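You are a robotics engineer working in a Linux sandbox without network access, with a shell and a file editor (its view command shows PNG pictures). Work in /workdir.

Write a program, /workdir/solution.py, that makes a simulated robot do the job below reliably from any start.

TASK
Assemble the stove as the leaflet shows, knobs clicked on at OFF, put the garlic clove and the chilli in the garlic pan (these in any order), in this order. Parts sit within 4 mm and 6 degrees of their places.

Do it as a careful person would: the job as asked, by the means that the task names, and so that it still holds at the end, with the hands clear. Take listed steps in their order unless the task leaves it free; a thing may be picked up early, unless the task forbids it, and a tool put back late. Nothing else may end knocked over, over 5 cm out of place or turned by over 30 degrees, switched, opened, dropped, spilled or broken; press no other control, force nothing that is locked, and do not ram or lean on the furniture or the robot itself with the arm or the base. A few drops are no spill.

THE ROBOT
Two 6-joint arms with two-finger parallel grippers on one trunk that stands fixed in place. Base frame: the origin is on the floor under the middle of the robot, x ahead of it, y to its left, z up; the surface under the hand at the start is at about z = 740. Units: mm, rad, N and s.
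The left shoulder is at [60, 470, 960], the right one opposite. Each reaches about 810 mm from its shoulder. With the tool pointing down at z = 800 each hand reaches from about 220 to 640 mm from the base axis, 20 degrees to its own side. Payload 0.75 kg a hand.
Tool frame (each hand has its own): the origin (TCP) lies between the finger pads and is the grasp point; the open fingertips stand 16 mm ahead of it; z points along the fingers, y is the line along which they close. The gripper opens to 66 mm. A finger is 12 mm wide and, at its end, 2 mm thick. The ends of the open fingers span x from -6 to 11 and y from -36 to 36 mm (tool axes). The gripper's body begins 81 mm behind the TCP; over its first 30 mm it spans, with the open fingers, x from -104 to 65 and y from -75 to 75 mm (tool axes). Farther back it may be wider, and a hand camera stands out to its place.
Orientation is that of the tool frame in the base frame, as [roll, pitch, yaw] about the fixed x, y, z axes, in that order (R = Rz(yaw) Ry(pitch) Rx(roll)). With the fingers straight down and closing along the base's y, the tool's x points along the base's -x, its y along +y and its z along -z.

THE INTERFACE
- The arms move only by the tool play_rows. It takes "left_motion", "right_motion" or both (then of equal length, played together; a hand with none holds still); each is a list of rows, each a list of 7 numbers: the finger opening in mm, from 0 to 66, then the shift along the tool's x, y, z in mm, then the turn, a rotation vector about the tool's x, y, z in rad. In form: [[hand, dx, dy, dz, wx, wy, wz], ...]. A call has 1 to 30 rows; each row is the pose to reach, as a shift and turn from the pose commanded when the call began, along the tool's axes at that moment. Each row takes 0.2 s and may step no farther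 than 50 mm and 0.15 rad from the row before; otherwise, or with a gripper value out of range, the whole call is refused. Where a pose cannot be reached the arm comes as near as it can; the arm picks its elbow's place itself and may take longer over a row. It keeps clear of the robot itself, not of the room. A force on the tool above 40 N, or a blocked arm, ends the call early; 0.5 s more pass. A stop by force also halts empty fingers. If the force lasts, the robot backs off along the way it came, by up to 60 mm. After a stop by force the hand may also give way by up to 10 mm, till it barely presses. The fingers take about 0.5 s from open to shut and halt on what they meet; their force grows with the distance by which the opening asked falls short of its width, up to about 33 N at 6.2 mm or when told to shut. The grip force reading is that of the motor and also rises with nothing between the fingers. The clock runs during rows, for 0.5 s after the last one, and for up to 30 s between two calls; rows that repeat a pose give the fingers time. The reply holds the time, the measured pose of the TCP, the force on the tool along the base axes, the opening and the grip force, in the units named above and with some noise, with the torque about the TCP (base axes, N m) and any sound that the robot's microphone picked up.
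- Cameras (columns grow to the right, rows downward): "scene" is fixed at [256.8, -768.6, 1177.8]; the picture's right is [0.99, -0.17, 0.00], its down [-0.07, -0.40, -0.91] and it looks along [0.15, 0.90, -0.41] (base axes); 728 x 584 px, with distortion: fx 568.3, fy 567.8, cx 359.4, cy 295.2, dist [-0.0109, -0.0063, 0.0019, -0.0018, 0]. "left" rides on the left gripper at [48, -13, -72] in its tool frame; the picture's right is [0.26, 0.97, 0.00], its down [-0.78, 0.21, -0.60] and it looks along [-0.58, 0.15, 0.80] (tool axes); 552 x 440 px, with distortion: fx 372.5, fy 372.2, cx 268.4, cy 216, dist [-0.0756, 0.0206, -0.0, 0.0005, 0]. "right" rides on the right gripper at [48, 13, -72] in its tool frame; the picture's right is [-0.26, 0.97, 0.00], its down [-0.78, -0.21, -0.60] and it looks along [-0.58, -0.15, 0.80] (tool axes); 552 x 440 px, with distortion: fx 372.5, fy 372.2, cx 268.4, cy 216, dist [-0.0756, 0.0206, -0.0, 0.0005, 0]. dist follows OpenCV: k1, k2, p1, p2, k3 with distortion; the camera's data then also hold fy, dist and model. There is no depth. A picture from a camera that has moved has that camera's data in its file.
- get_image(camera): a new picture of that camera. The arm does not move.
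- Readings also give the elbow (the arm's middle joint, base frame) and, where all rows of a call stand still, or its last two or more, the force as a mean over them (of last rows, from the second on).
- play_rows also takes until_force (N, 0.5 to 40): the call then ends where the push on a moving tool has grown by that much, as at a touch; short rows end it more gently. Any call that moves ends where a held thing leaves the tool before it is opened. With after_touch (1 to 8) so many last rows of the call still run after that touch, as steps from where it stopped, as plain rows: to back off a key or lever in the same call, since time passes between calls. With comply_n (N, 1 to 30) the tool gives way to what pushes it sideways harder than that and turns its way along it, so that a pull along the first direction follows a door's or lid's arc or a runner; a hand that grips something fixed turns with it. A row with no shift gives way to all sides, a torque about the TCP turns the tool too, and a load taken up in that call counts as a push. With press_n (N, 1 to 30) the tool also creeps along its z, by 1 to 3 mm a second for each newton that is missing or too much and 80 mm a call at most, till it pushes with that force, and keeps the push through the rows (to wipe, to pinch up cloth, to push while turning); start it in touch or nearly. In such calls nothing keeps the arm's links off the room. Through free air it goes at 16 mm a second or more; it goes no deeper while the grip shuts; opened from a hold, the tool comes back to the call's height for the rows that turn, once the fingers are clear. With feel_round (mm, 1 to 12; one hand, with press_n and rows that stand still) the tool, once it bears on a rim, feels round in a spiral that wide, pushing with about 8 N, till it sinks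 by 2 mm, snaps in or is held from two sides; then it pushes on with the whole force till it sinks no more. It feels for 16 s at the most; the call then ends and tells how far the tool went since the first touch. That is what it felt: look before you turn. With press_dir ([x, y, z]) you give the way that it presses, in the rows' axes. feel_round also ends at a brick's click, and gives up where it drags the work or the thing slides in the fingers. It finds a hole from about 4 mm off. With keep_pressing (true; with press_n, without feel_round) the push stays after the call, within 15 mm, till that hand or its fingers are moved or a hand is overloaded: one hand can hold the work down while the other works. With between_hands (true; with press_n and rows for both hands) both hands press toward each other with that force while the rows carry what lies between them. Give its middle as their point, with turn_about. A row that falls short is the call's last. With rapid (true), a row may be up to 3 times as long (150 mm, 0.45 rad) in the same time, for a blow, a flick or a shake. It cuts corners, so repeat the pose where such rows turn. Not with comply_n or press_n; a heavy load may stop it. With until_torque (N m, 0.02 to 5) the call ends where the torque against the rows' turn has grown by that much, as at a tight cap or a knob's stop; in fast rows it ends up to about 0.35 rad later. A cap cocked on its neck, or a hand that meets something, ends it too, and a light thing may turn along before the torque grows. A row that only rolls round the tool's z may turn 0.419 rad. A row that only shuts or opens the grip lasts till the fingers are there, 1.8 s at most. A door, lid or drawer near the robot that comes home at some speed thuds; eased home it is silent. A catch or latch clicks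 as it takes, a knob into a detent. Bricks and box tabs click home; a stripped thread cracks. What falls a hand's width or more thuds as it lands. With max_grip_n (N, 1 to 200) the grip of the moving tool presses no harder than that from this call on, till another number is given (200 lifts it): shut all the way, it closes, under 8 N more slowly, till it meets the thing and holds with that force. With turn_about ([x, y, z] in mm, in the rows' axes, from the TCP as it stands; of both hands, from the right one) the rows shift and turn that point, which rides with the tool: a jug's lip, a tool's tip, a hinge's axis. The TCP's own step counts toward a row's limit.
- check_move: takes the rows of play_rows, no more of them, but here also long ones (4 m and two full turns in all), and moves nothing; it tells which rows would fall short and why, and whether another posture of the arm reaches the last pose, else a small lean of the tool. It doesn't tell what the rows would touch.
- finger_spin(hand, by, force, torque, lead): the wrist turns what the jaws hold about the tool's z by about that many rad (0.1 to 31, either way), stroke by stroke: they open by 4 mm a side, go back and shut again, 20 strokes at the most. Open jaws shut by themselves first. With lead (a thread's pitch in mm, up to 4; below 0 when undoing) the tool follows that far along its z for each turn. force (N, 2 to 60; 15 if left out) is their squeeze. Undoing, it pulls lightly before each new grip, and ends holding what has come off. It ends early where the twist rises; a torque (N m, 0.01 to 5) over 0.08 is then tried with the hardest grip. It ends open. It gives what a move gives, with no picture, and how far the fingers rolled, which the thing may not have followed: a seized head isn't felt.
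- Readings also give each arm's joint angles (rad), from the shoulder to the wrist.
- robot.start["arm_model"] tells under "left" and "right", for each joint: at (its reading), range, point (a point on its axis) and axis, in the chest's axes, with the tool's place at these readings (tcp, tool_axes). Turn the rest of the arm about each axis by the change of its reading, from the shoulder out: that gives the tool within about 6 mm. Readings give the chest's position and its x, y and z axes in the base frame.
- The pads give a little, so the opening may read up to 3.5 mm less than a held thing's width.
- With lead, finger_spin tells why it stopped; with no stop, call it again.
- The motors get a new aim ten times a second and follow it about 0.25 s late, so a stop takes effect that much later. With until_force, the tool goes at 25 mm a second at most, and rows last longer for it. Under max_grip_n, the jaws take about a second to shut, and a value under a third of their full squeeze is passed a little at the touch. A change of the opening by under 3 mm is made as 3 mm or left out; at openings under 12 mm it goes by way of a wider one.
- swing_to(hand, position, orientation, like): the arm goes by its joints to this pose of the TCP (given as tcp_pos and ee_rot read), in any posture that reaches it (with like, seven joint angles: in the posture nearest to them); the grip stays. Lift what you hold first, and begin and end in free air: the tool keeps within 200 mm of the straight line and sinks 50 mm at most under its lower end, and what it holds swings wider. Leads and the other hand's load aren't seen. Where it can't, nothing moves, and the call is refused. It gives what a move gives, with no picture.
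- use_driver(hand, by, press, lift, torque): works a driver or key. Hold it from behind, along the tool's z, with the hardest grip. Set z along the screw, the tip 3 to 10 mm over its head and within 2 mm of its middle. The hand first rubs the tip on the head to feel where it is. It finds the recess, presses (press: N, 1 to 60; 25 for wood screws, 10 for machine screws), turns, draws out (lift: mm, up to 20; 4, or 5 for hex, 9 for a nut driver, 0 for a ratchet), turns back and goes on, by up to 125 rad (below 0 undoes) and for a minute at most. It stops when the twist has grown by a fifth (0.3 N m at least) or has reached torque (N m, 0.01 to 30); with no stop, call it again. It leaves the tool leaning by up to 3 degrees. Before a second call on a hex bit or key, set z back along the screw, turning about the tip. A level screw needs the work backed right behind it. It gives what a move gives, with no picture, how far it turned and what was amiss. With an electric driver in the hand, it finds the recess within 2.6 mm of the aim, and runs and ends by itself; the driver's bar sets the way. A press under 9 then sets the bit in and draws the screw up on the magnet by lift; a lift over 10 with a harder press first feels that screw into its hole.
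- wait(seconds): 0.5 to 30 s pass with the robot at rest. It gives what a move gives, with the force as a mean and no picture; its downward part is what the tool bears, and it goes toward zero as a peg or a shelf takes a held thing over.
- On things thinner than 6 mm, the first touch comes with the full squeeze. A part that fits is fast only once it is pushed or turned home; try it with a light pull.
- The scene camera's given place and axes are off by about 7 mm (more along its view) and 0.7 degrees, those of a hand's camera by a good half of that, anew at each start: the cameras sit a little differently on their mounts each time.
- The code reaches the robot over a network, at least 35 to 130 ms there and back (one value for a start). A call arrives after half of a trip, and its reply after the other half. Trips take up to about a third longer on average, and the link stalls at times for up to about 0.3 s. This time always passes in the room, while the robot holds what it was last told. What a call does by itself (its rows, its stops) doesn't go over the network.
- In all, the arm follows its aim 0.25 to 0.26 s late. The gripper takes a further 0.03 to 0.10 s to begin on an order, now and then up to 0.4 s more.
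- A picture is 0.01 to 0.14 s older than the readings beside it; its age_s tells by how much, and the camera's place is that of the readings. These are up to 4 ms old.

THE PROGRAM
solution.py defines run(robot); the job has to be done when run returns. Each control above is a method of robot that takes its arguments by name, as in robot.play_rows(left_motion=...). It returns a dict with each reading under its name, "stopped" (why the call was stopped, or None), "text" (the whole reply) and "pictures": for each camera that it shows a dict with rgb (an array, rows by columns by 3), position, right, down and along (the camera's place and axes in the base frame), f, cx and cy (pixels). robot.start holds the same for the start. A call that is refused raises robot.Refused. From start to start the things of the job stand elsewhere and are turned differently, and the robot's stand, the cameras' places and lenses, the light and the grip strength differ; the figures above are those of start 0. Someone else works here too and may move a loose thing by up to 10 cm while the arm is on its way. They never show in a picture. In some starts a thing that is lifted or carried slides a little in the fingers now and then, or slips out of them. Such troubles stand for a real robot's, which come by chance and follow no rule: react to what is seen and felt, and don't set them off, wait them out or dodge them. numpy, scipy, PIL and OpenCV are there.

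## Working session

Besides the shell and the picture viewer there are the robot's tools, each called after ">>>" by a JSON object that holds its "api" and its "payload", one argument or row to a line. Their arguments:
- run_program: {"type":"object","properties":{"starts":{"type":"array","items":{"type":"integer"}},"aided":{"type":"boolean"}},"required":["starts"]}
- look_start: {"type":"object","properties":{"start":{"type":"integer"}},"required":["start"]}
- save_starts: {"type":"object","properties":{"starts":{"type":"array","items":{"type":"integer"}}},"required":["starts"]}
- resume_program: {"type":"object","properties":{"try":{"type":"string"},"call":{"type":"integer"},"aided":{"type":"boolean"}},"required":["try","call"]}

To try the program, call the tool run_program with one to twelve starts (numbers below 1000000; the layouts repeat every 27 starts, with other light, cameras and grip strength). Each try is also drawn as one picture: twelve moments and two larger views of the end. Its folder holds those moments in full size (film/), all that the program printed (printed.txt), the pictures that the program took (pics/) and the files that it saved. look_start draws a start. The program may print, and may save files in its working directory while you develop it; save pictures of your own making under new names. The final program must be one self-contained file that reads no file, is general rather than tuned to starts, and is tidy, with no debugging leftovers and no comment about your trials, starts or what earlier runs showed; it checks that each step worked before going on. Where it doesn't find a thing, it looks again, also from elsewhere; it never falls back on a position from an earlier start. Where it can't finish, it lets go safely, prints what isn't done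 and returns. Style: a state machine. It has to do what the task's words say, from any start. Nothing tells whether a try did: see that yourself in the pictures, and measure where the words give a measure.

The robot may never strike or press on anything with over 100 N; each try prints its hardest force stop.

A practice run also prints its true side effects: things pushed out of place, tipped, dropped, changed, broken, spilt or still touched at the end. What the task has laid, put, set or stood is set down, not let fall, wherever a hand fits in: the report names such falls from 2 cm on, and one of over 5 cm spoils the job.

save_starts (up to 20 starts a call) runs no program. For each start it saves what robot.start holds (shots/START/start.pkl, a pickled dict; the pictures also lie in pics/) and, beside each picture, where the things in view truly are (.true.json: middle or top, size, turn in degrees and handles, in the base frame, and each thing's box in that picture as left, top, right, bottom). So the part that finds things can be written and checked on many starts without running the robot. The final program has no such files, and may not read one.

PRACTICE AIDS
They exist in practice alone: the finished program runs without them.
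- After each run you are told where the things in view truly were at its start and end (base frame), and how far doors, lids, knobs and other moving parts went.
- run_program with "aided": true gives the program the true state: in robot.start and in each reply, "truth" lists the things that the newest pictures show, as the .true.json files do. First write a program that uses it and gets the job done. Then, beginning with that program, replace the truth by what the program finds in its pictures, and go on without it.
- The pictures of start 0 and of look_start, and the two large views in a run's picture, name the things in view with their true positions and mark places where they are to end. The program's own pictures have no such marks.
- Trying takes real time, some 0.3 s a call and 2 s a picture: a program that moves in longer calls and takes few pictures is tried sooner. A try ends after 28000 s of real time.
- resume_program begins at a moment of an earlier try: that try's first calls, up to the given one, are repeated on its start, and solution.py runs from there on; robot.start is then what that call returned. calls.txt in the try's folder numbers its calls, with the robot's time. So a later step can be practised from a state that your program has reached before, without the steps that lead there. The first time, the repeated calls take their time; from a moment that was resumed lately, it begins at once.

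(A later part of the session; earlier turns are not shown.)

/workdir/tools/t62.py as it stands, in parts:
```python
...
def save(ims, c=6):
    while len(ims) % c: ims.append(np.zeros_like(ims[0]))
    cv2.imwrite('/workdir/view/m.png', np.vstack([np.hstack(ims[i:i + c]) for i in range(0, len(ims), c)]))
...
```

>>> {"api": "run_program", "payload": {
  "starts": [300,301,302,303,304,305,306,307,308,309,310,311]
}}

```text
start 300: the program ran to its end; ended at 1335 s after 697 calls; force stops 0; side effects: none; picture: runs/039_start300/film.png
truly, at the start (base frame, mm): table stove body middle [397.0, 248.0, 780.0], turned -94.0 degrees; drip bowl middle [584.0, -139.0, 757.0], turned -94.0 degrees; large burner head middle [291.0, -74.0, 766.0], turned -94.0 degrees; large burner cap middle [382.0, -243.0, 749.0], turned -94.0 degrees; pan support middle [551.0, 636.0, 761.0], turned -89.0 degrees; drip bowl middle [413.0, -128.0, 757.0], turned -94.0 degrees; small burner head middle [616.0, -262.0, 766.0], turned -94.0 degrees; small burner cap middle [286.0, -154.0, 749.0], turned -94.0 degrees; pan support middle [343.0, 633.0, 761.0], turned -89.0 degrees; stirring spoon middle [522.0, -319.0, 757.0], turned -94.0 degrees; garlic pan middle [660.0, 176.0, 770.0], turned -90.0 degrees; stove knob middle [281.0, -229.0, 756.0], turned -69.0 degrees; stove knob middle [276.0, -294.0, 756.0], turned -134.0 degrees; garlic clove middle [452.0, -250.0, 753.0], turned -24.0 degrees; pan top [660.0, 240.0, 744.0], turned -90.0 degrees; chilli middle [537.0, -255.0, 752.0], turned 1.0 degrees
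truly, at the end (base frame, mm): table stove body middle [397.0, 248.0, 780.0], turned -94.0 degrees; drip bowl middle [425.0, 118.0, 805.0], turned -63.0 degrees; large burner cap middle [441.0, 374.0, 827.0], turned -19.0 degrees; pan support middle [442.0, 375.0, 827.0], turned -94.0 degrees; drip bowl middle [441.0, 373.0, 805.0], turned -36.0 degrees; pan support middle [424.0, 116.0, 827.0], turned 176.0 degrees; stirring spoon middle [397.0, 249.0, 816.0], turned -94.0 degrees; garlic pan middle [384.0, 68.0, 874.0], turned -129.0 degrees; stove knob middle [302.0, 384.0, 823.0], turned -94.0 degrees; stove knob middle [285.0, 125.0, 823.0], turned -93.0 degrees; garlic clove middle [430.0, 145.0, 856.0], turned -4.0 degrees; pan top [424.0, 118.0, 848.0], turned -129.0 degrees; chilli middle [418.0, 105.0, 855.0], turned -32.0 degrees; dishcloth middle [364.0, -553.0, 753.0], its own corners [[505.0, -520.0, 741.0], [444.0, -665.0, 741.0], [248.0, -548.0, 741.0], [300.0, -392.0, 741.0]], 41% lying open; grate tray middle [447.0, 635.0, 746.0], turned -89.0 degrees; burner parts tray middle [455.0, -196.0, 746.0], turned -94.0 degrees
All done.

start 301: the program ran to its end; ended at 1282 s after 673 calls; force stops 0; side effects: none; picture: runs/039_start301/film.png
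truly, at the start (base frame, mm): table stove body middle [464.0, 279.0, 780.0], turned -91.0 degrees; drip bowl middle [630.0, -75.0, 757.0], turned -90.0 degrees; large burner head middle [333.0, -30.0, 766.0], turned -90.0 degrees; large burner cap middle [435.0, -192.0, 749.0], turned -90.0 degrees; pan support middle [602.0, 665.0, 761.0], turned -94.0 degrees; drip bowl middle [458.0, -75.0, 757.0], turned -90.0 degrees; small burner head middle [670.0, -195.0, 766.0], turned -90.0 degrees; small burner cap middle [333.0, -110.0, 749.0], turned -90.0 degrees; pan support middle [394.0, 679.0, 761.0], turned -94.0 degrees; stirring spoon middle [581.0, -258.0, 757.0], turned -90.0 degrees; garlic pan middle [710.0, 226.0, 770.0], turned -90.0 degrees; stove knob middle [333.0, -185.0, 756.0], turned -65.0 degrees; stove knob middle [333.0, -250.0, 756.0], turned -130.0 degrees; garlic clove middle [506.0, -195.0, 753.0], turned -20.0 degrees; pan top [710.0, 290.0, 744.0], turned -90.0 degrees; chilli middle [591.0, -194.0, 752.0], turned 5.0 degrees
truly, at the end (base frame, mm): table stove body middle [464.0, 279.0, 780.0], turned -91.0 degrees; drip bowl middle [499.0, 150.0, 805.0], turned -74.0 degrees; pan support middle [497.0, 149.0, 827.0], turned 179.0 degrees; stirring spoon middle [464.0, 279.0, 816.0], turned -90.0 degrees; garlic pan middle [461.0, 95.0, 874.0], turned -123.0 degrees; stove knob middle [361.0, 410.0, 823.0], turned -91.0 degrees; garlic clove middle [478.0, 172.0, 856.0], turned 38.0 degrees; pan top [496.0, 149.0, 848.0], turned -123.0 degrees; chilli middle [491.0, 129.0, 856.0], turned -15.0 degrees; dishcloth middle [414.0, -503.0, 753.0], its own corners [[555.0, -470.0, 741.0], [494.0, -615.0, 741.0], [298.0, -498.0, 741.0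], [350.0, -342.0, 741.0]], 41% lying open; grate tray middle [498.0, 672.0, 746.0], turned -94.0 degrees; burner parts tray middle [505.0, -140.0, 746.0], turned -90.0 degrees; basket middle [720.0, -505.0, 760.0], turned -90.0 degrees
All done.

start 302: the program ran to its end; ended at 1500 s after 780 calls; force stops 0; side effects: none; picture: runs/039_start302/film.png
truly, at the start (base frame, mm): table stove body middle [450.0, 289.0, 780.0], turned -87.0 degrees; drip bowl middle [630.0, -75.0, 757.0], turned -90.0 degrees; large burner head middle [333.0, -30.0, 766.0], turned -90.0 degrees; large burner cap middle [435.0, -192.0, 749.0], turned -90.0 degrees; pan support middle [606.0, 682.0, 761.0], turned -90.0 degrees; drip bowl middle [458.0, -75.0, 757.0], turned -90.0 degrees; small burner head middle [670.0, -195.0, 766.0], turned -90.0 degrees; small burner cap middle [333.0, -110.0, 749.0], turned -90.0 degrees; pan support middle [398.0, 682.0, 761.0], turned -90.0 degrees; stirring spoon middle [581.0, -258.0, 757.0], turned -90.0 degrees; garlic pan middle [707.0, 223.0, 770.0], turned -90.0 degrees; stove knob middle [333.0, -185.0, 756.0], turned -65.0 degrees; stove knob middle [333.0, -250.0, 756.0], turned -130.0 degrees; garlic clove middle [506.0, -195.0, 753.0], turned -20.0 degrees; pan top [708.0, 287.0, 744.0], turned -90.0 degrees; chilli middle [591.0, -194.0, 752.0], turned 5.0 degrees
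truly, at the end (base frame, mm): table stove body middle [450.0, 290.0, 780.0], turned -87.0 degrees; drip bowl middle [492.0, 163.0, 805.0], turned -76.0 degrees; pan support middle [491.0, 161.0, 827.0], turned -177.0 degrees; drip bowl middle [478.0, 419.0, 805.0], turned -46.0 degrees; small burner head middle [491.0, 161.0, 807.0], turned -30.0 degrees; small burner cap middle [492.0, 161.0, 827.0], turned -44.0 degrees; pan support middle [479.0, 422.0, 827.0], turned -87.0 degrees; stirring spoon middle [449.0, 289.0, 816.0], turned -87.0 degrees; garlic pan middle [456.0, 107.0, 874.0], turned -124.0 degrees; stove knob middle [340.0, 414.0, 823.0], turned -87.0 degrees; garlic clove middle [484.0, 180.0, 857.0], turned 19.0 degrees; pan top [492.0, 160.0, 848.0], turned -124.0 degrees; chilli middle [493.0, 148.0, 856.0], turned -14.0 degrees; dishcloth middle [414.0, -503.0, 753.0], its own corners [[555.0, -470.0, 741.0], [494.0, -615.0, 741.0], [298.0, -498.0, 741.0], [350.0, -342.0, 741.0]], 41% lying open; grate tray middle [502.0, 682.0, 746.0], turned -90.0 degrees; burner parts tray middle [505.0, -140.0, 746.0], turned -90.0 degrees
All done.

start 303: the program ran to its end; ended at 1271 s after 723 calls; force stops 1, the hardest at 49 N; side effects: none; picture: runs/039_start303/film.png
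truly, at the start (base frame, mm): table stove body middle [385.0, 251.0, 780.0], turned -89.0 degrees; drip bowl middle [580.0, -125.0, 757.0], turned -90.0 degrees; large burner head middle [283.0, -80.0, 766.0], turned -90.0 degrees; large burner cap middle [385.0, -242.0, 749.0], turned -90.0 degrees; pan support middle [553.0, 615.0, 761.0], turned 88.0 degrees; drip bowl middle [408.0, -125.0, 757.0], turned -90.0 degrees; small burner head middle [620.0, -245.0, 766.0], turned -90.0 degrees; small burner cap middle [283.0, -160.0, 749.0], turned -90.0 degrees; pan support middle [351.0, 630.0, 761.0], turned -90.0 degrees; stirring spoon middle [531.0, -308.0, 757.0], turned -90.0 degrees; garlic pan middle [659.0, 187.0, 770.0], turned -93.0 degrees; stove knob middle [283.0, -235.0, 756.0], turned -65.0 degrees; stove knob middle [283.0, -300.0, 756.0], turned -130.0 degrees; garlic clove middle [456.0, -245.0, 753.0], turned -20.0 degrees; pan top [662.0, 251.0, 744.0], turned -93.0 degrees; chilli middle [541.0, -243.0, 752.0], turned 5.0 degrees
truly, at the end (base frame, mm): table stove body middle [385.0, 251.0, 780.0], turned -89.0 degrees; drip bowl middle [423.0, 124.0, 805.0], turned -61.0 degrees; large burner head middle [419.0, 382.0, 807.0], turned -46.0 degrees; pan support middle [421.0, 122.0, 827.0], turned 1.0 degrees; drip bowl middle [419.0, 380.0, 805.0], turned -32.0 degrees; small burner head middle [422.0, 122.0, 807.0], turned -29.0 degrees; small burner cap middle [422.0, 122.0, 827.0], turned -45.0 degrees; pan support middle [418.0, 382.0, 827.0], turned -89.0 degrees; stirring spoon middle [385.0, 252.0, 816.0], turned -89.0 degrees; garlic pan middle [386.0, 69.0, 874.0], turned -125.0 degrees; stove knob middle [280.0, 380.0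, 823.0], turned -89.0 degrees; stove knob middle [283.0, 120.0, 823.0], turned -89.0 degrees; garlic clove middle [423.0, 144.0, 857.0], turned 4.0 degrees; pan top [423.0, 121.0, 848.0], turned -125.0 degrees; chilli middle [414.0, 105.0, 856.0], turned -29.0 degrees; dishcloth middle [364.0, -553.0, 753.0], its own corners [[505.0, -519.0, 741.0], [445.0, -665.0, 741.0], [249.0, -548.0, 741.0], [300.0, -392.0, 741.0]], 41% lying open
All done.

start 304: the program ran to its end; ended at 1375 s after 690 calls; force stops 0; side effects: none; picture: runs/039_start304/film.png
truly, at the start (base frame, mm): table stove body middle [411.0, 294.0, 780.0], turned -95.0 degrees; drip bowl middle [631.0, -91.0, 757.0], turned -94.0 degrees; large burner head middle [338.0, -25.0, 766.0], turned -94.0 degrees; large burner cap middle [428.0, -194.0, 749.0], turned -94.0 degrees; pan support middle [609.0, 678.0, 761.0], turned -91.0 degrees; drip bowl middle [459.0, -79.0, 757.0], turned -94.0 degrees; small burner head middle [662.0, -214.0, 766.0], turned -94.0 degrees; small burner cap middle [332.0, -105.0, 749.0], turned -94.0 degrees; pan support middle [401.0, 681.0, 761.0], turned -91.0 degrees; stirring spoon middle [568.0, -270.0, 757.0], turned -94.0 degrees; garlic pan middle [714.0, 210.0, 770.0], turned -89.0 degrees; stove knob middle [327.0, -180.0, 756.0], turned -69.0 degrees; stove knob middle [322.0, -244.0, 756.0], turned -134.0 degrees; garlic clove middle [498.0, -202.0, 753.0], turned -24.0 degrees; pan top [713.0, 274.0, 744.0], turned -89.0 degrees; chilli middle [583.0, -207.0, 752.0], turned 1.0 degrees
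truly, at the end (base frame, mm): table stove body middle [411.0, 294.0, 780.0], turned -95.0 degrees; drip bowl middle [458.0, 419.0, 805.0], turned -18.0 degrees; large burner head middle [457.0, 421.0, 807.0], turned -50.0 degrees; large burner cap middle [457.0, 421.0, 827.0], turned -154.0 degrees; pan support middle [435.0, 162.0, 827.0], turned -95.0 degrees; drip bowl middle [436.0, 164.0, 805.0], turned -19.0 degrees; pan support middle [457.0, 420.0, 827.0], turned -95.0 degrees; stirring spoon middle [412.0, 294.0, 816.0], turned -95.0 degrees; garlic pan middle [394.0, 114.0, 874.0], turned -132.0 degrees; stove knob middle [318.0, 433.0, 823.0], turned -95.0 degrees; stove knob middle [297.0, 173.0, 823.0], turned -95.0 degrees; garlic clove middle [432.0, 177.0, 856.0], turned 24.0 degrees; pan top [436.0, 162.0, 848.0], turned -132.0 degrees; chilli middle [453.0, 158.0, 856.0], turned 71.0 degrees; dishcloth middle [414.0, -503.0, 753.0], its own corners [[555.0, -470.0, 741.0], [494.0, -615.0, 741.0], [298.0, -498.0, 741.0], [350.0, -342.0, 741.0]], 41% lying open; grate tray middle [505.0, 679.0, 746.0], turned -91.0 degrees
All done.

start 305: the program ran to its end; ended at 1287 s after 703 calls; force stops 0; side effects: none; picture: runs/039_start305/film.png
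truly, at the start (base frame, mm): table stove body middle [415.0, 280.0, 780.0], turned -88.0 degrees; drip bowl middle [631.0, -79.0, 757.0], turned -91.0 degrees; large burner head middle [335.0, -28.0, 766.0], turned -91.0 degrees; large burner cap middle [434.0, -192.0, 749.0], turned -91.0 degrees; pan support middle [608.0, 659.0, 761.0], turned -91.0 degrees; drip bowl middle [459.0, -75.0, 757.0], turned -91.0 degrees; small burner head middle [668.0, -200.0, 766.0], turned -91.0 degrees; small burner cap middle [333.0, -108.0, 749.0], turned -91.0 degrees; pan support middle [400.0, 661.0, 761.0], turned -91.0 degrees; stirring spoon middle [578.0, -261.0, 757.0], turned -91.0 degrees; garlic pan middle [706.0, 204.0, 770.0], turned -89.0 degrees; stove knob middle [332.0, -183.0, 756.0], turned -66.0 degrees; stove knob middle [330.0, -248.0, 756.0], turned -131.0 degrees; garlic clove middle [504.0, -196.0, 753.0], turned -21.0 degrees; pan top [705.0, 268.0, 744.0], turned -89.0 degrees; chilli middle [589.0, -197.0, 752.0], turned 4.0 degrees
truly, at the end (base frame, mm): table stove body middle [415.0, 280.0, 780.0], turned -88.0 degrees; drip bowl middle [455.0, 153.0, 805.0], turned -76.0 degrees; large burner head middle [447.0, 411.0, 807.0], turned -46.0 degrees; large burner cap middle [448.0, 411.0, 827.0], turned -166.0 degrees; pan support middle [455.0, 151.0, 827.0], turned -178.0 degrees; drip bowl middle [447.0, 409.0, 805.0], turned -46.0 degrees; small burner head middle [455.0, 151.0, 807.0], turned -30.0 degrees; small burner cap middle [455.0, 151.0, 827.0], turned -61.0 degrees; pan support middle [447.0, 411.0, 827.0], turned -88.0 degrees; stirring spoon middle [416.0, 281.0, 816.0], turned -88.0 degrees; garlic pan middle [417.0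, 98.0, 874.0], turned -125.0 degrees; stove knob middle [308.0, 407.0, 823.0], turned -88.0 degrees; stove knob middle [315.0, 147.0, 823.0], turned -88.0 degrees; garlic clove middle [449.0, 180.0, 856.0], turned 14.0 degrees; pan top [454.0, 151.0, 848.0], turned -125.0 degrees; chilli middle [443.0, 136.0, 856.0], turned -40.0 degrees
All done.

start 306: the program ran to its end; ended at 1286 s after 712 calls; force stops 0; side effects: none; picture: runs/039_start306/film.png
truly, at the start (base frame, mm): table stove body middle [443.0, 282.0, 780.0], turned -86.0 degrees; drip bowl middle [627.0, -76.0, 757.0], turned -89.0 degrees; large burner head middle [330.0, -33.0, 766.0], turned -89.0 degrees; large burner cap middle [433.0, -194.0, 749.0], turned -89.0 degrees; pan support middle [604.0, 684.0, 761.0], turned -88.0 degrees; drip bowl middle [455.0, -77.0, 757.0], turned -89.0 degrees; small burner head middle [669.0, -195.0, 766.0], turned -89.0 degrees; small burner cap middle [331.0, -113.0, 749.0], turned -89.0 degrees; pan support middle [396.0, 675.0, 761.0], turned -88.0 degrees; stirring spoon middle [580.0, -259.0, 757.0], turned -89.0 degrees; garlic pan middle [710.0, 226.0, 770.0], turned -90.0 degrees; stove knob middle [331.0, -188.0, 756.0], turned -64.0 degrees; stove knob middle [332.0, -253.0, 756.0], turned -129.0 degrees; garlic clove middle [504.0, -197.0, 753.0], turned -19.0 degrees; pan top [710.0, 290.0, 744.0], turned -90.0 degrees; chilli middle [589.0, -195.0, 752.0], turned 6.0 degrees
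truly, at the end (base frame, mm): table stove body middle [443.0, 282.0, 780.0], turned -86.0 degrees; drip bowl middle [489.0, 157.0, 805.0], turned -74.0 degrees; large burner head middle [469.0, 414.0, 807.0], turned -45.0 degrees; pan support middle [488.0, 156.0, 827.0], turned -176.0 degrees; drip bowl middle [469.0, 412.0, 805.0], turned -43.0 degrees; small burner head middle [489.0, 155.0, 807.0], turned -28.0 degrees; pan support middle [469.0, 413.0, 827.0], turned -86.0 degrees; stirring spoon middle [444.0, 283.0, 816.0], turned -86.0 degrees; garlic pan middle [455.0, 98.0, 874.0], turned -121.0 degrees; stove knob middle [330.0, 404.0, 823.0], turned -86.0 degrees; stove knob middle [350.0, 144.0, 823.0], turned -85.0 degrees; garlic clove middle [481.0, 175.0, 857.0], turned 23.0 degrees; pan top [488.0, 153.0, 848.0], turned -121.0 degrees; chilli middle [488.0, 137.0, 856.0], turned -10.0 degrees; dishcloth middle [414.0, -503.0, 753.0], its own corners [[555.0, -470.0, 741.0], [494.0, -615.0, 741.0], [298.0, -498.0, 741.0], [350.0, -342.0, 741.0]], 41% lying open; grate tray middle [500.0, 679.0, 746.0], turned -88.0 degrees
All done.

start 307: the program ran to its end; ended at 1350 s after 696 calls; force stops 0; side effects: none; picture: runs/039_start307/film.png
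truly, at the start (base frame, mm): table stove body middle [408.0, 325.0, 780.0], turned -91.0 degrees; drip bowl middle [580.0, -25.0, 757.0], turned -90.0 degrees; large burner head middle [283.0, 20.0, 766.0], turned -90.0 degrees; large burner cap middle [385.0, -142.0, 749.0], turned -90.0 degrees; pan support middle [552.0, 701.0, 761.0], turned -91.0 degrees; drip bowl middle [408.0, -25.0, 757.0], turned -90.0 degrees; small burner head middle [620.0, -145.0, 766.0], turned -90.0 degrees; small burner cap middle [283.0, -60.0, 749.0], turned -90.0 degrees; pan support middle [344.0, 705.0, 761.0], turned -91.0 degrees; stirring spoon middle [531.0, -208.0, 757.0], turned -90.0 degrees; garlic pan middle [665.0, 241.0, 770.0], turned -89.0 degrees; stove knob middle [283.0, -135.0, 756.0], turned -65.0 degrees; stove knob middle [283.0, -200.0, 756.0], turned -130.0 degrees; garlic clove middle [456.0, -145.0, 753.0], turned -20.0 degrees; pan top [664.0, 305.0, 744.0], turned -89.0 degrees; chilli middle [541.0, -144.0, 752.0], turned 5.0 degrees
truly, at the end (base frame, mm): table stove body middle [408.0, 325.0, 780.0], turned -91.0 degrees; drip bowl middle [443.0, 195.0, 805.0], turned -75.0 degrees; large burner cap middle [445.0, 454.0, 827.0], turned -72.0 degrees; pan support middle [441.0, 195.0, 827.0], turned 180.0 degrees; drip bowl middle [445.0, 453.0, 805.0], turned -33.0 degrees; pan support middle [444.0, 454.0, 827.0], turned -91.0 degrees; stirring spoon middle [408.0, 325.0, 816.0], turned -90.0 degrees; garlic pan middle [404.0, 142.0, 874.0], turned -125.0 degrees; stove knob middle [302.0, 196.0, 823.0], turned -90.0 degrees; stove knob middle [305.0, 456.0, 823.0], turned -91.0 degrees; garlic clove middle [425.0, 203.0, 856.0], turned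 -119.0 degrees; pan top [440.0, 195.0, 848.0], turned -125.0 degrees; chilli middle [460.0, 186.0, 856.0], turned 62.0 degrees; dishcloth middle [364.0, -453.0, 753.0], its own corners [[505.0, -420.0, 741.0], [444.0, -565.0, 741.0], [248.0, -448.0, 741.0], [300.0, -292.0, 741.0]], 41% lying open; grate tray middle [448.0, 703.0, 746.0], turned -91.0 degrees; basket middle [670.0, -455.0, 760.0], turned -90.0 degrees
All done.

start 308: the program ran to its end; ended at 1378 s after 745 calls; force stops 0; side effects: none; picture: runs/039_start308/film.png
truly, at the start (base frame, mm): table stove body middle [429.0, 275.0, 780.0], turned -91.0 degrees; drip bowl middle [630.0, -75.0, 757.0], turned -90.0 degrees; large burner head middle [333.0, -30.0, 766.0], turned -90.0 degrees; large burner cap middle [435.0, -192.0, 749.0], turned -90.0 degrees; pan support middle [611.0, 653.0, 761.0], turned -92.0 degrees; drip bowl middle [458.0, -75.0, 757.0], turned -90.0 degrees; small burner head middle [670.0, -195.0, 766.0], turned -90.0 degrees; small burner cap middle [333.0, -110.0, 749.0], turned -90.0 degrees; pan support middle [403.0, 661.0, 761.0], turned -92.0 degrees; stirring spoon middle [581.0, -258.0, 757.0], turned -90.0 degrees; garlic pan middle [708.0, 214.0, 770.0], turned -91.0 degrees; stove knob middle [333.0, -185.0, 756.0], turned -65.0 degrees; stove knob middle [333.0, -250.0, 756.0], turned -130.0 degrees; garlic clove middle [506.0, -195.0, 753.0], turned -20.0 degrees; pan top [709.0, 278.0, 744.0], turned -91.0 degrees; chilli middle [591.0, -194.0, 752.0], turned 5.0 degrees
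truly, at the end (base frame, mm): table stove body middle [429.0, 275.0, 780.0], turned -91.0 degrees; drip bowl middle [464.0, 146.0, 805.0], turned -75.0 degrees; large burner head middle [466.0, 405.0, 807.0], turned -30.0 degrees; large burner cap middle [467.0, 405.0, 827.0], turned -165.0 degrees; pan support middle [464.0, 144.0, 827.0], turned 179.0 degrees; drip bowl middle [467.0, 405.0, 805.0], turned -47.0 degrees; small burner head middle [463.0, 145.0, 807.0], turned -29.0 degrees; pan support middle [467.0, 403.0, 827.0], turned -91.0 degrees; stirring spoon middle [430.0, 275.0, 816.0], turned -90.0 degrees; garlic pan middle [425.0, 92.0, 874.0], turned -126.0 degrees; stove knob middle [327.0, 406.0, 823.0], turned -91.0 degrees; garlic clove middle [459.0, 165.0, 857.0], turned 17.0 degrees; pan top [462.0, 144.0, 848.0], turned -126.0 degrees; chilli middle [460.0, 126.0, 856.0], turned -14.0 degrees; dishcloth middle [414.0, -503.0, 753.0], its own corners [[555.0, -470.0, 741.0], [494.0, -615.0, 741.0], [298.0, -498.0, 741.0], [350.0, -342.0, 741.0]], 41% lying open; grate tray middle [507.0, 657.0, 746.0], turned -92.0 degrees
All done.

start 309: the program ran to its end; ended at 1327 s after 701 calls; force stops 0; side effects: none; picture: runs/039_start309/film.png
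truly, at the start (base frame, mm): table stove body middle [359.0, 227.0, 780.0], turned -91.0 degrees; drip bowl middle [580.0, -125.0, 757.0], turned -90.0 degrees; large burner head middle [283.0, -80.0, 766.0], turned -90.0 degrees; large burner cap middle [385.0, -242.0, 749.0], turned -90.0 degrees; pan support middle [563.0, 610.0, 761.0], turned -93.0 degrees; drip bowl middle [408.0, -125.0, 757.0], turned -90.0 degrees; small burner head middle [620.0, -245.0, 766.0], turned -90.0 degrees; small burner cap middle [283.0, -160.0, 749.0], turned -90.0 degrees; pan support middle [355.0, 619.0, 761.0], turned -93.0 degrees; stirring spoon middle [531.0, -308.0, 757.0], turned -90.0 degrees; garlic pan middle [659.0, 186.0, 770.0], turned -89.0 degrees; stove knob middle [283.0, -235.0, 756.0], turned -65.0 degrees; stove knob middle [283.0, -300.0, 756.0], turned -130.0 degrees; garlic clove middle [456.0, -245.0, 753.0], turned -20.0 degrees; pan top [657.0, 250.0, 744.0], turned -89.0 degrees; chilli middle [541.0, -244.0, 752.0], turned 5.0 degrees
truly, at the end (base frame, mm): table stove body middle [359.0, 227.0, 780.0], turned -91.0 degrees; drip bowl middle [396.0, 354.0, 805.0], turned -32.0 degrees; large burner head middle [396.0, 356.0, 807.0], turned -27.0 degrees; pan support middle [395.0, 357.0, 827.0], turned -90.0 degrees; drip bowl middle [394.0, 98.0, 805.0], turned -105.0 degrees; small burner head middle [393.0, 96.0, 807.0], turned -47.0 degrees; small burner cap middle [394.0, 96.0, 827.0], turned -60.0 degrees; pan support middle [392.0, 96.0, 827.0], turned 179.0 degrees; stirring spoon middle [359.0, 226.0, 816.0], turned -90.0 degrees; garlic pan middle [356.0, 43.0, 874.0], turned -124.0 degrees; stove knob middle [257.0, 358.0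, 823.0], turned -90.0 degrees; stove knob middle [254.0, 98.0, 823.0], turned -91.0 degrees; garlic clove middle [389.0, 116.0, 857.0], turned 18.0 degrees; pan top [391.0, 97.0, 848.0], turned -124.0 degrees; chilli middle [383.0, 79.0, 856.0], turned -25.0 degrees; dishcloth middle [364.0, -553.0, 753.0], its own corners [[505.0, -520.0, 741.0], [444.0, -665.0, 741.0], [248.0, -548.0, 741.0], [300.0, -392.0, 741.0]], 41% lying open
All done.

start 310: the program ran to its end; ended at 1392 s after 729 calls; force stops 0; side effects: none; picture: runs/039_start310/film.png
truly, at the start (base frame, mm): table stove body middle [434.0, 195.0, 780.0], turned -87.0 degrees; drip bowl middle [631.0, -195.0, 757.0], turned -93.0 degrees; large burner head middle [337.0, -133.0, 766.0], turned -93.0 degrees; large burner cap middle [429.0, -300.0, 749.0], turned -93.0 degrees; pan support middle [611.0, 577.0, 761.0], turned -91.0 degrees; drip bowl middle [459.0, -185.0, 757.0], turned -93.0 degrees; small burner head middle [664.0, -317.0, 766.0], turned -93.0 degrees; small burner cap middle [332.0, -213.0, 749.0], turned -93.0 degrees; pan support middle [403.0, 581.0, 761.0], turned -91.0 degrees; stirring spoon middle [571.0, -375.0, 757.0], turned -93.0 degrees; garlic pan middle [709.0, 134.0, 770.0], turned -86.0 degrees; stove knob middle [328.0, -287.0, 756.0], turned -68.0 degrees; stove knob middle [324.0, -352.0, 756.0], turned -133.0 degrees; garlic clove middle [500.0, -307.0, 753.0], turned -23.0 degrees; pan top [704.0, 198.0, 744.0], turned -86.0 degrees; chilli middle [585.0, -311.0, 752.0], turned 2.0 degrees
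truly, at the end (base frame, mm): table stove body middle [434.0, 195.0, 780.0], turned -87.0 degrees; drip bowl middle [477.0, 69.0, 805.0], turned -1.0 degrees; large burner head middle [463.0, 326.0, 807.0], turned -33.0 degrees; large burner cap middle [463.0, 326.0, 827.0], turned -20.0 degrees; pan support middle [476.0, 66.0, 827.0], turned -177.0 degrees; drip bowl middle [463.0, 324.0, 805.0], turned -60.0 degrees; small burner head middle [475.0, 66.0, 807.0], turned -32.0 degrees; small burner cap middle [476.0, 66.0, 827.0], turned -64.0 degrees; pan support middle [464.0, 326.0, 827.0], turned -87.0 degrees; stirring spoon middle [435.0, 194.0, 816.0], turned -87.0 degrees; garlic pan middle [440.0, 13.0, 874.0], turned -124.0 degrees; stove knob middle [324.0, 320.0, 823.0], turned -87.0 degrees; stove knob middle [336.0, 60.0, 823.0], turned -87.0 degrees; garlic clove middle [475.0, 85.0, 857.0], turned 6.0 degrees; pan top [475.0, 66.0, 848.0], turned -124.0 degrees; chilli middle [465.0, 50.0, 856.0], turned -42.0 degrees
All done.

start 311: the program ran to its end; ended at 1370 s after 722 calls; force stops 0; side effects: none; picture: runs/039_start311/film.png
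truly, at the start (base frame, mm): table stove body middle [409.0, 279.0, 780.0], turned -91.0 degrees; drip bowl middle [634.0, -98.0, 757.0], turned -93.0 degrees; large burner head middle [340.0, -37.0, 766.0], turned -93.0 degrees; large burner cap middle [433.0, -205.0, 749.0], turned -93.0 degrees; pan support middle [606.0, 653.0, 761.0], turned -90.0 degrees; drip bowl middle [463.0, -89.0, 757.0], turned -93.0 degrees; small burner head middle [668.0, -220.0, 766.0], turned -93.0 degrees; small burner cap middle [336.0, -117.0, 749.0], turned -93.0 degrees; pan support middle [398.0, 652.0, 761.0], turned -90.0 degrees; stirring spoon middle [575.0, -278.0, 757.0], turned -93.0 degrees; garlic pan middle [710.0, 230.0, 770.0], turned -94.0 degrees; stove knob middle [332.0, -192.0, 756.0], turned -68.0 degrees; stove knob middle [329.0, -257.0, 756.0], turned -133.0 degrees; garlic clove middle [504.0, -211.0, 753.0], turned -23.0 degrees; pan top [715.0, 294.0, 744.0], turned -94.0 degrees; chilli middle [589.0, -214.0, 752.0], turned 2.0 degrees
truly, at the end (base frame, mm): table stove body middle [409.0, 279.0, 780.0], turned -91.0 degrees; drip bowl middle [443.0, 150.0, 805.0], turned -77.0 degrees; pan support middle [443.0, 147.0, 827.0], turned 180.0 degrees; pan support middle [445.0, 408.0, 827.0], turned -90.0 degrees; stirring spoon middle [410.0, 279.0, 816.0], turned -90.0 degrees; garlic pan middle [403.0, 95.0, 874.0], turned -126.0 degrees; stove knob middle [306.0, 410.0, 823.0], turned -91.0 degrees; stove knob middle [303.0, 150.0, 823.0], turned -91.0 degrees; garlic clove middle [440.0, 168.0, 857.0], turned 20.0 degrees; pan top [441.0, 147.0, 848.0], turned -126.0 degrees; chilli middle [432.0, 133.0, 856.0], turned -44.0 degrees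; dishcloth middle [414.0, -503.0, 753.0], its own corners [[555.0, -470.0, 741.0], [494.0, -615.0, 741.0], [298.0, -498.0, 741.0], [350.0, -342.0, 741.0]], 41% lying open; grate tray middle [502.0, 653.0, 746.0], turned -90.0 degrees; burner parts tray middle [506.0, -156.0, 746.0], turned -93.0 degrees
All done.
```

```bash
cd /workdir && ls runs | tail -30 && cmp solution.py /tmp/solution_v39.py && echo same && wc -l solution.py
```

```text
037_start110
037_start112
037_start117
037_start147
037_start169
037_start185
038_start185
038_start193
038_start195
038_start196
038_start204
038_start207
038_start208
038_start212
038_start213
038_start214
038_start225
038_start226
039_start300
039_start301
039_start302
039_start303
039_start304
039_start305
039_start306
039_start307
039_start308
039_start309
039_start310
039_start311
same
2002 solution.py
```

View /workdir/runs/039_start301/film.png

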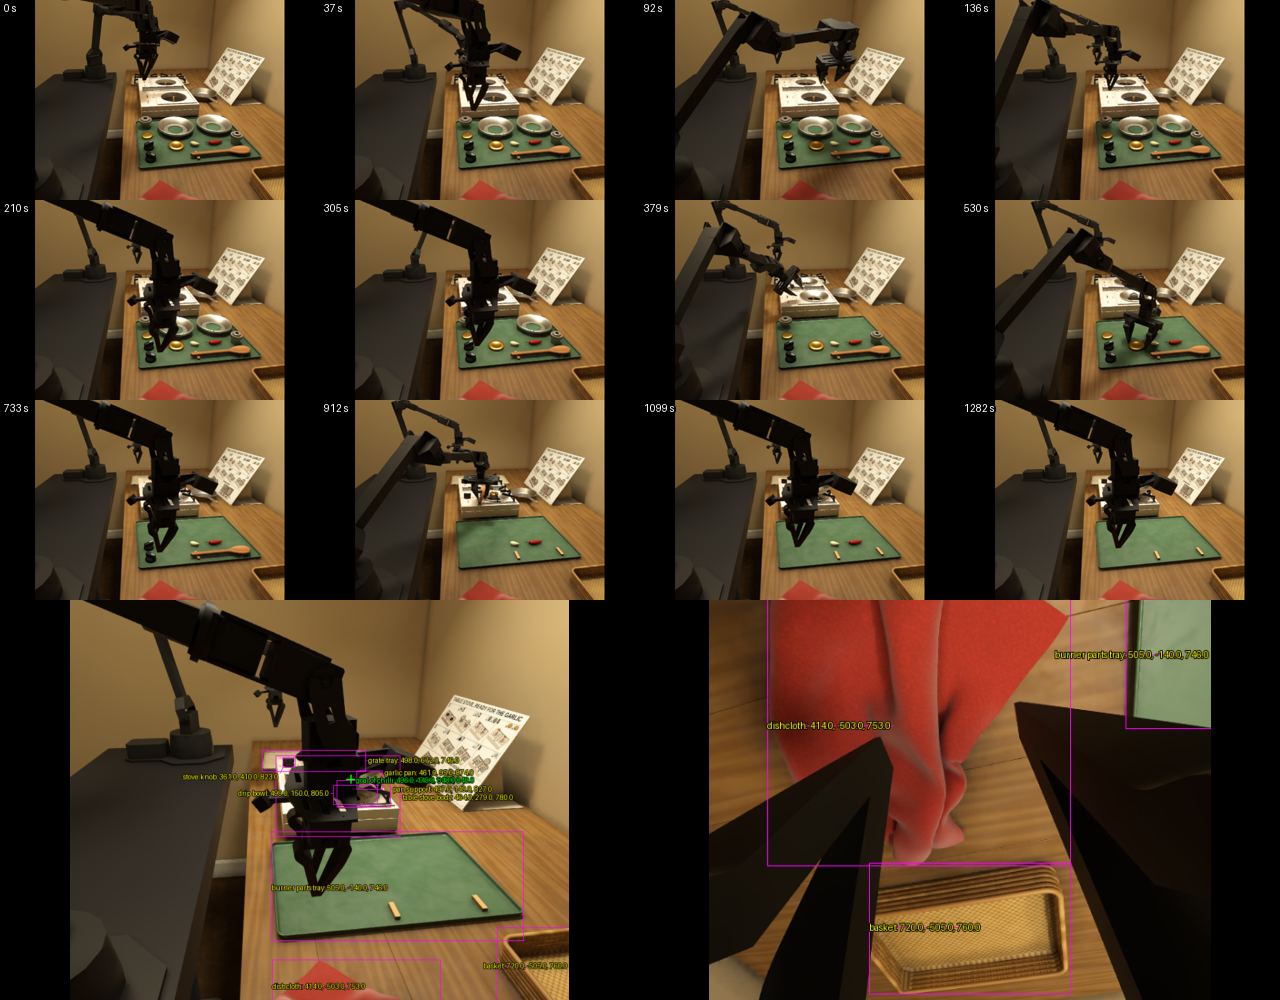

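```bash
cd /workdir && for s in 300 301 302 303 304 305 306 307 308 309 310 311; do echo -n "$s: calls $(wc -l < runs/039_start$s/calls.txt) pics $(ls runs/039_start$s/pics/*.png | wc -l) last: "; ls runs/039_start$s/pics/*.png | tail -6 | xargs -n1 basename | tr '\n' ' '; echo; done; tail -30 runs/039_start301/calls.txt
```

```text
300: calls 697 pics 146 last: 741_left.png 743_left.png 745_left.png 747_left.png 749_left.png 751_left.png 
301: calls 673 pics 143 last: 717_left.png 719_left.png 721_left.png 723_left.png 725_left.png 727_left.png 
302: calls 780 pics 157 last: 827_left.png 829_left.png 831_left.png 833_left.png 835_left.png 837_left.png 
303: calls 723 pics 138 last: 766_left.png 768_left.png 770_left.png 772_left.png 774_left.png 776_left.png 
304: calls 690 pics 148 last: 735_left.png 737_left.png 739_left.png 741_left.png 743_left.png 745_left.png 
305: calls 703 pics 144 last: 746_left.png 748_left.png 750_left.png 752_left.png 754_left.png 756_left.png 
306: calls 712 pics 140 last: 756_left.png 758_left.png 760_left.png 762_left.png 764_left.png 766_left.png 
307: calls 696 pics 143 last: 740_left.png 742_left.png 745_left.png 747_left.png 749_left.png 751_left.png 
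308: calls 745 pics 164 last: 790_left.png 792_left.png 794_left.png 796_left.png 798_left.png 800_left.png 
309: calls 701 pics 143 last: 744_left.png 746_left.png 748_left.png 750_left.png 752_left.png 754_left.png 
310: calls 729 pics 150 last: 775_left.png 777_left.png 779_left.png 781_left.png 783_left.png 785_left.png 
311: calls 722 pics 154 last: 766_left.png 768_left.png 770_left.png 773_left.png 775_left.png 777_left.png 
644 1233.4 s play_rows
645 1234.9 s play_rows
646 1241.6 s play_rows
647 1242.4 s play_rows
648 1242.4 s get_image
649 1245.1 s play_rows
650 1246.0 s play_rows
651 1247.0 s play_rows
652 1247.9 s play_rows
653 1249.3 s play_rows
654 1251.2 s play_rows
655 1253.4 s play_rows
656 1253.4 s get_image
657 1256.3 s play_rows
658 1256.3 s get_image
659 1260.0 s play_rows
660 1260.0 s get_image
661 1263.0 s play_rows
662 1263.1 s get_image
663 1265.5 s play_rows
664 1265.5 s get_image
665 1268.3 s play_rows
666 1268.4 s get_image
667 1272.4 s play_rows
668 1272.5 s get_image
669 1275.5 s play_rows
670 1275.6 s get_image
671 1278.6 s play_rows
672 1278.7 s get_image
673 1282.3 s play_rows
```

```bash
cd /workdir && cat > /tmp/lastpics.py <<'E'
import sys,glob
from PIL import Image, ImageDraw
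out=sys.argv[1]; dirs=sys.argv[2:]
W,H=368,293
im=Image.new('RGB',(W*5,H*len(dirs)))
for r,d in enumerate(dirs):
    fs=sorted(glob.glob(d+'/pics/*.png'))[-9:]
    pick=[fs[i] for i in (0,2,4,6,8)]
    for c,f in enumerate(pick):
        p=Image.open(f).convert('RGB').resize((W,H))
        ImageDraw.Draw(p).text((4,4),d.split('/')[-1]+' '+f.split('/')[-1],fill=(255,255,0))
        im.paste(p,(c*W,r*H))
im.save(out)
E
python3 /tmp/lastpics.py /tmp/l1.png runs/039_start300 runs/039_start301 runs/039_start302 runs/039_start303; python3 /tmp/lastpics.py /tmp/l2.png runs/039_start304 runs/039_start305 runs/039_start306 runs/039_start307;python3 /tmp/lastpics.py /tmp/l3.png runs/039_start308 runs/039_start309 runs/039_start310 runs/039_start311
```

```text
(no output)
```

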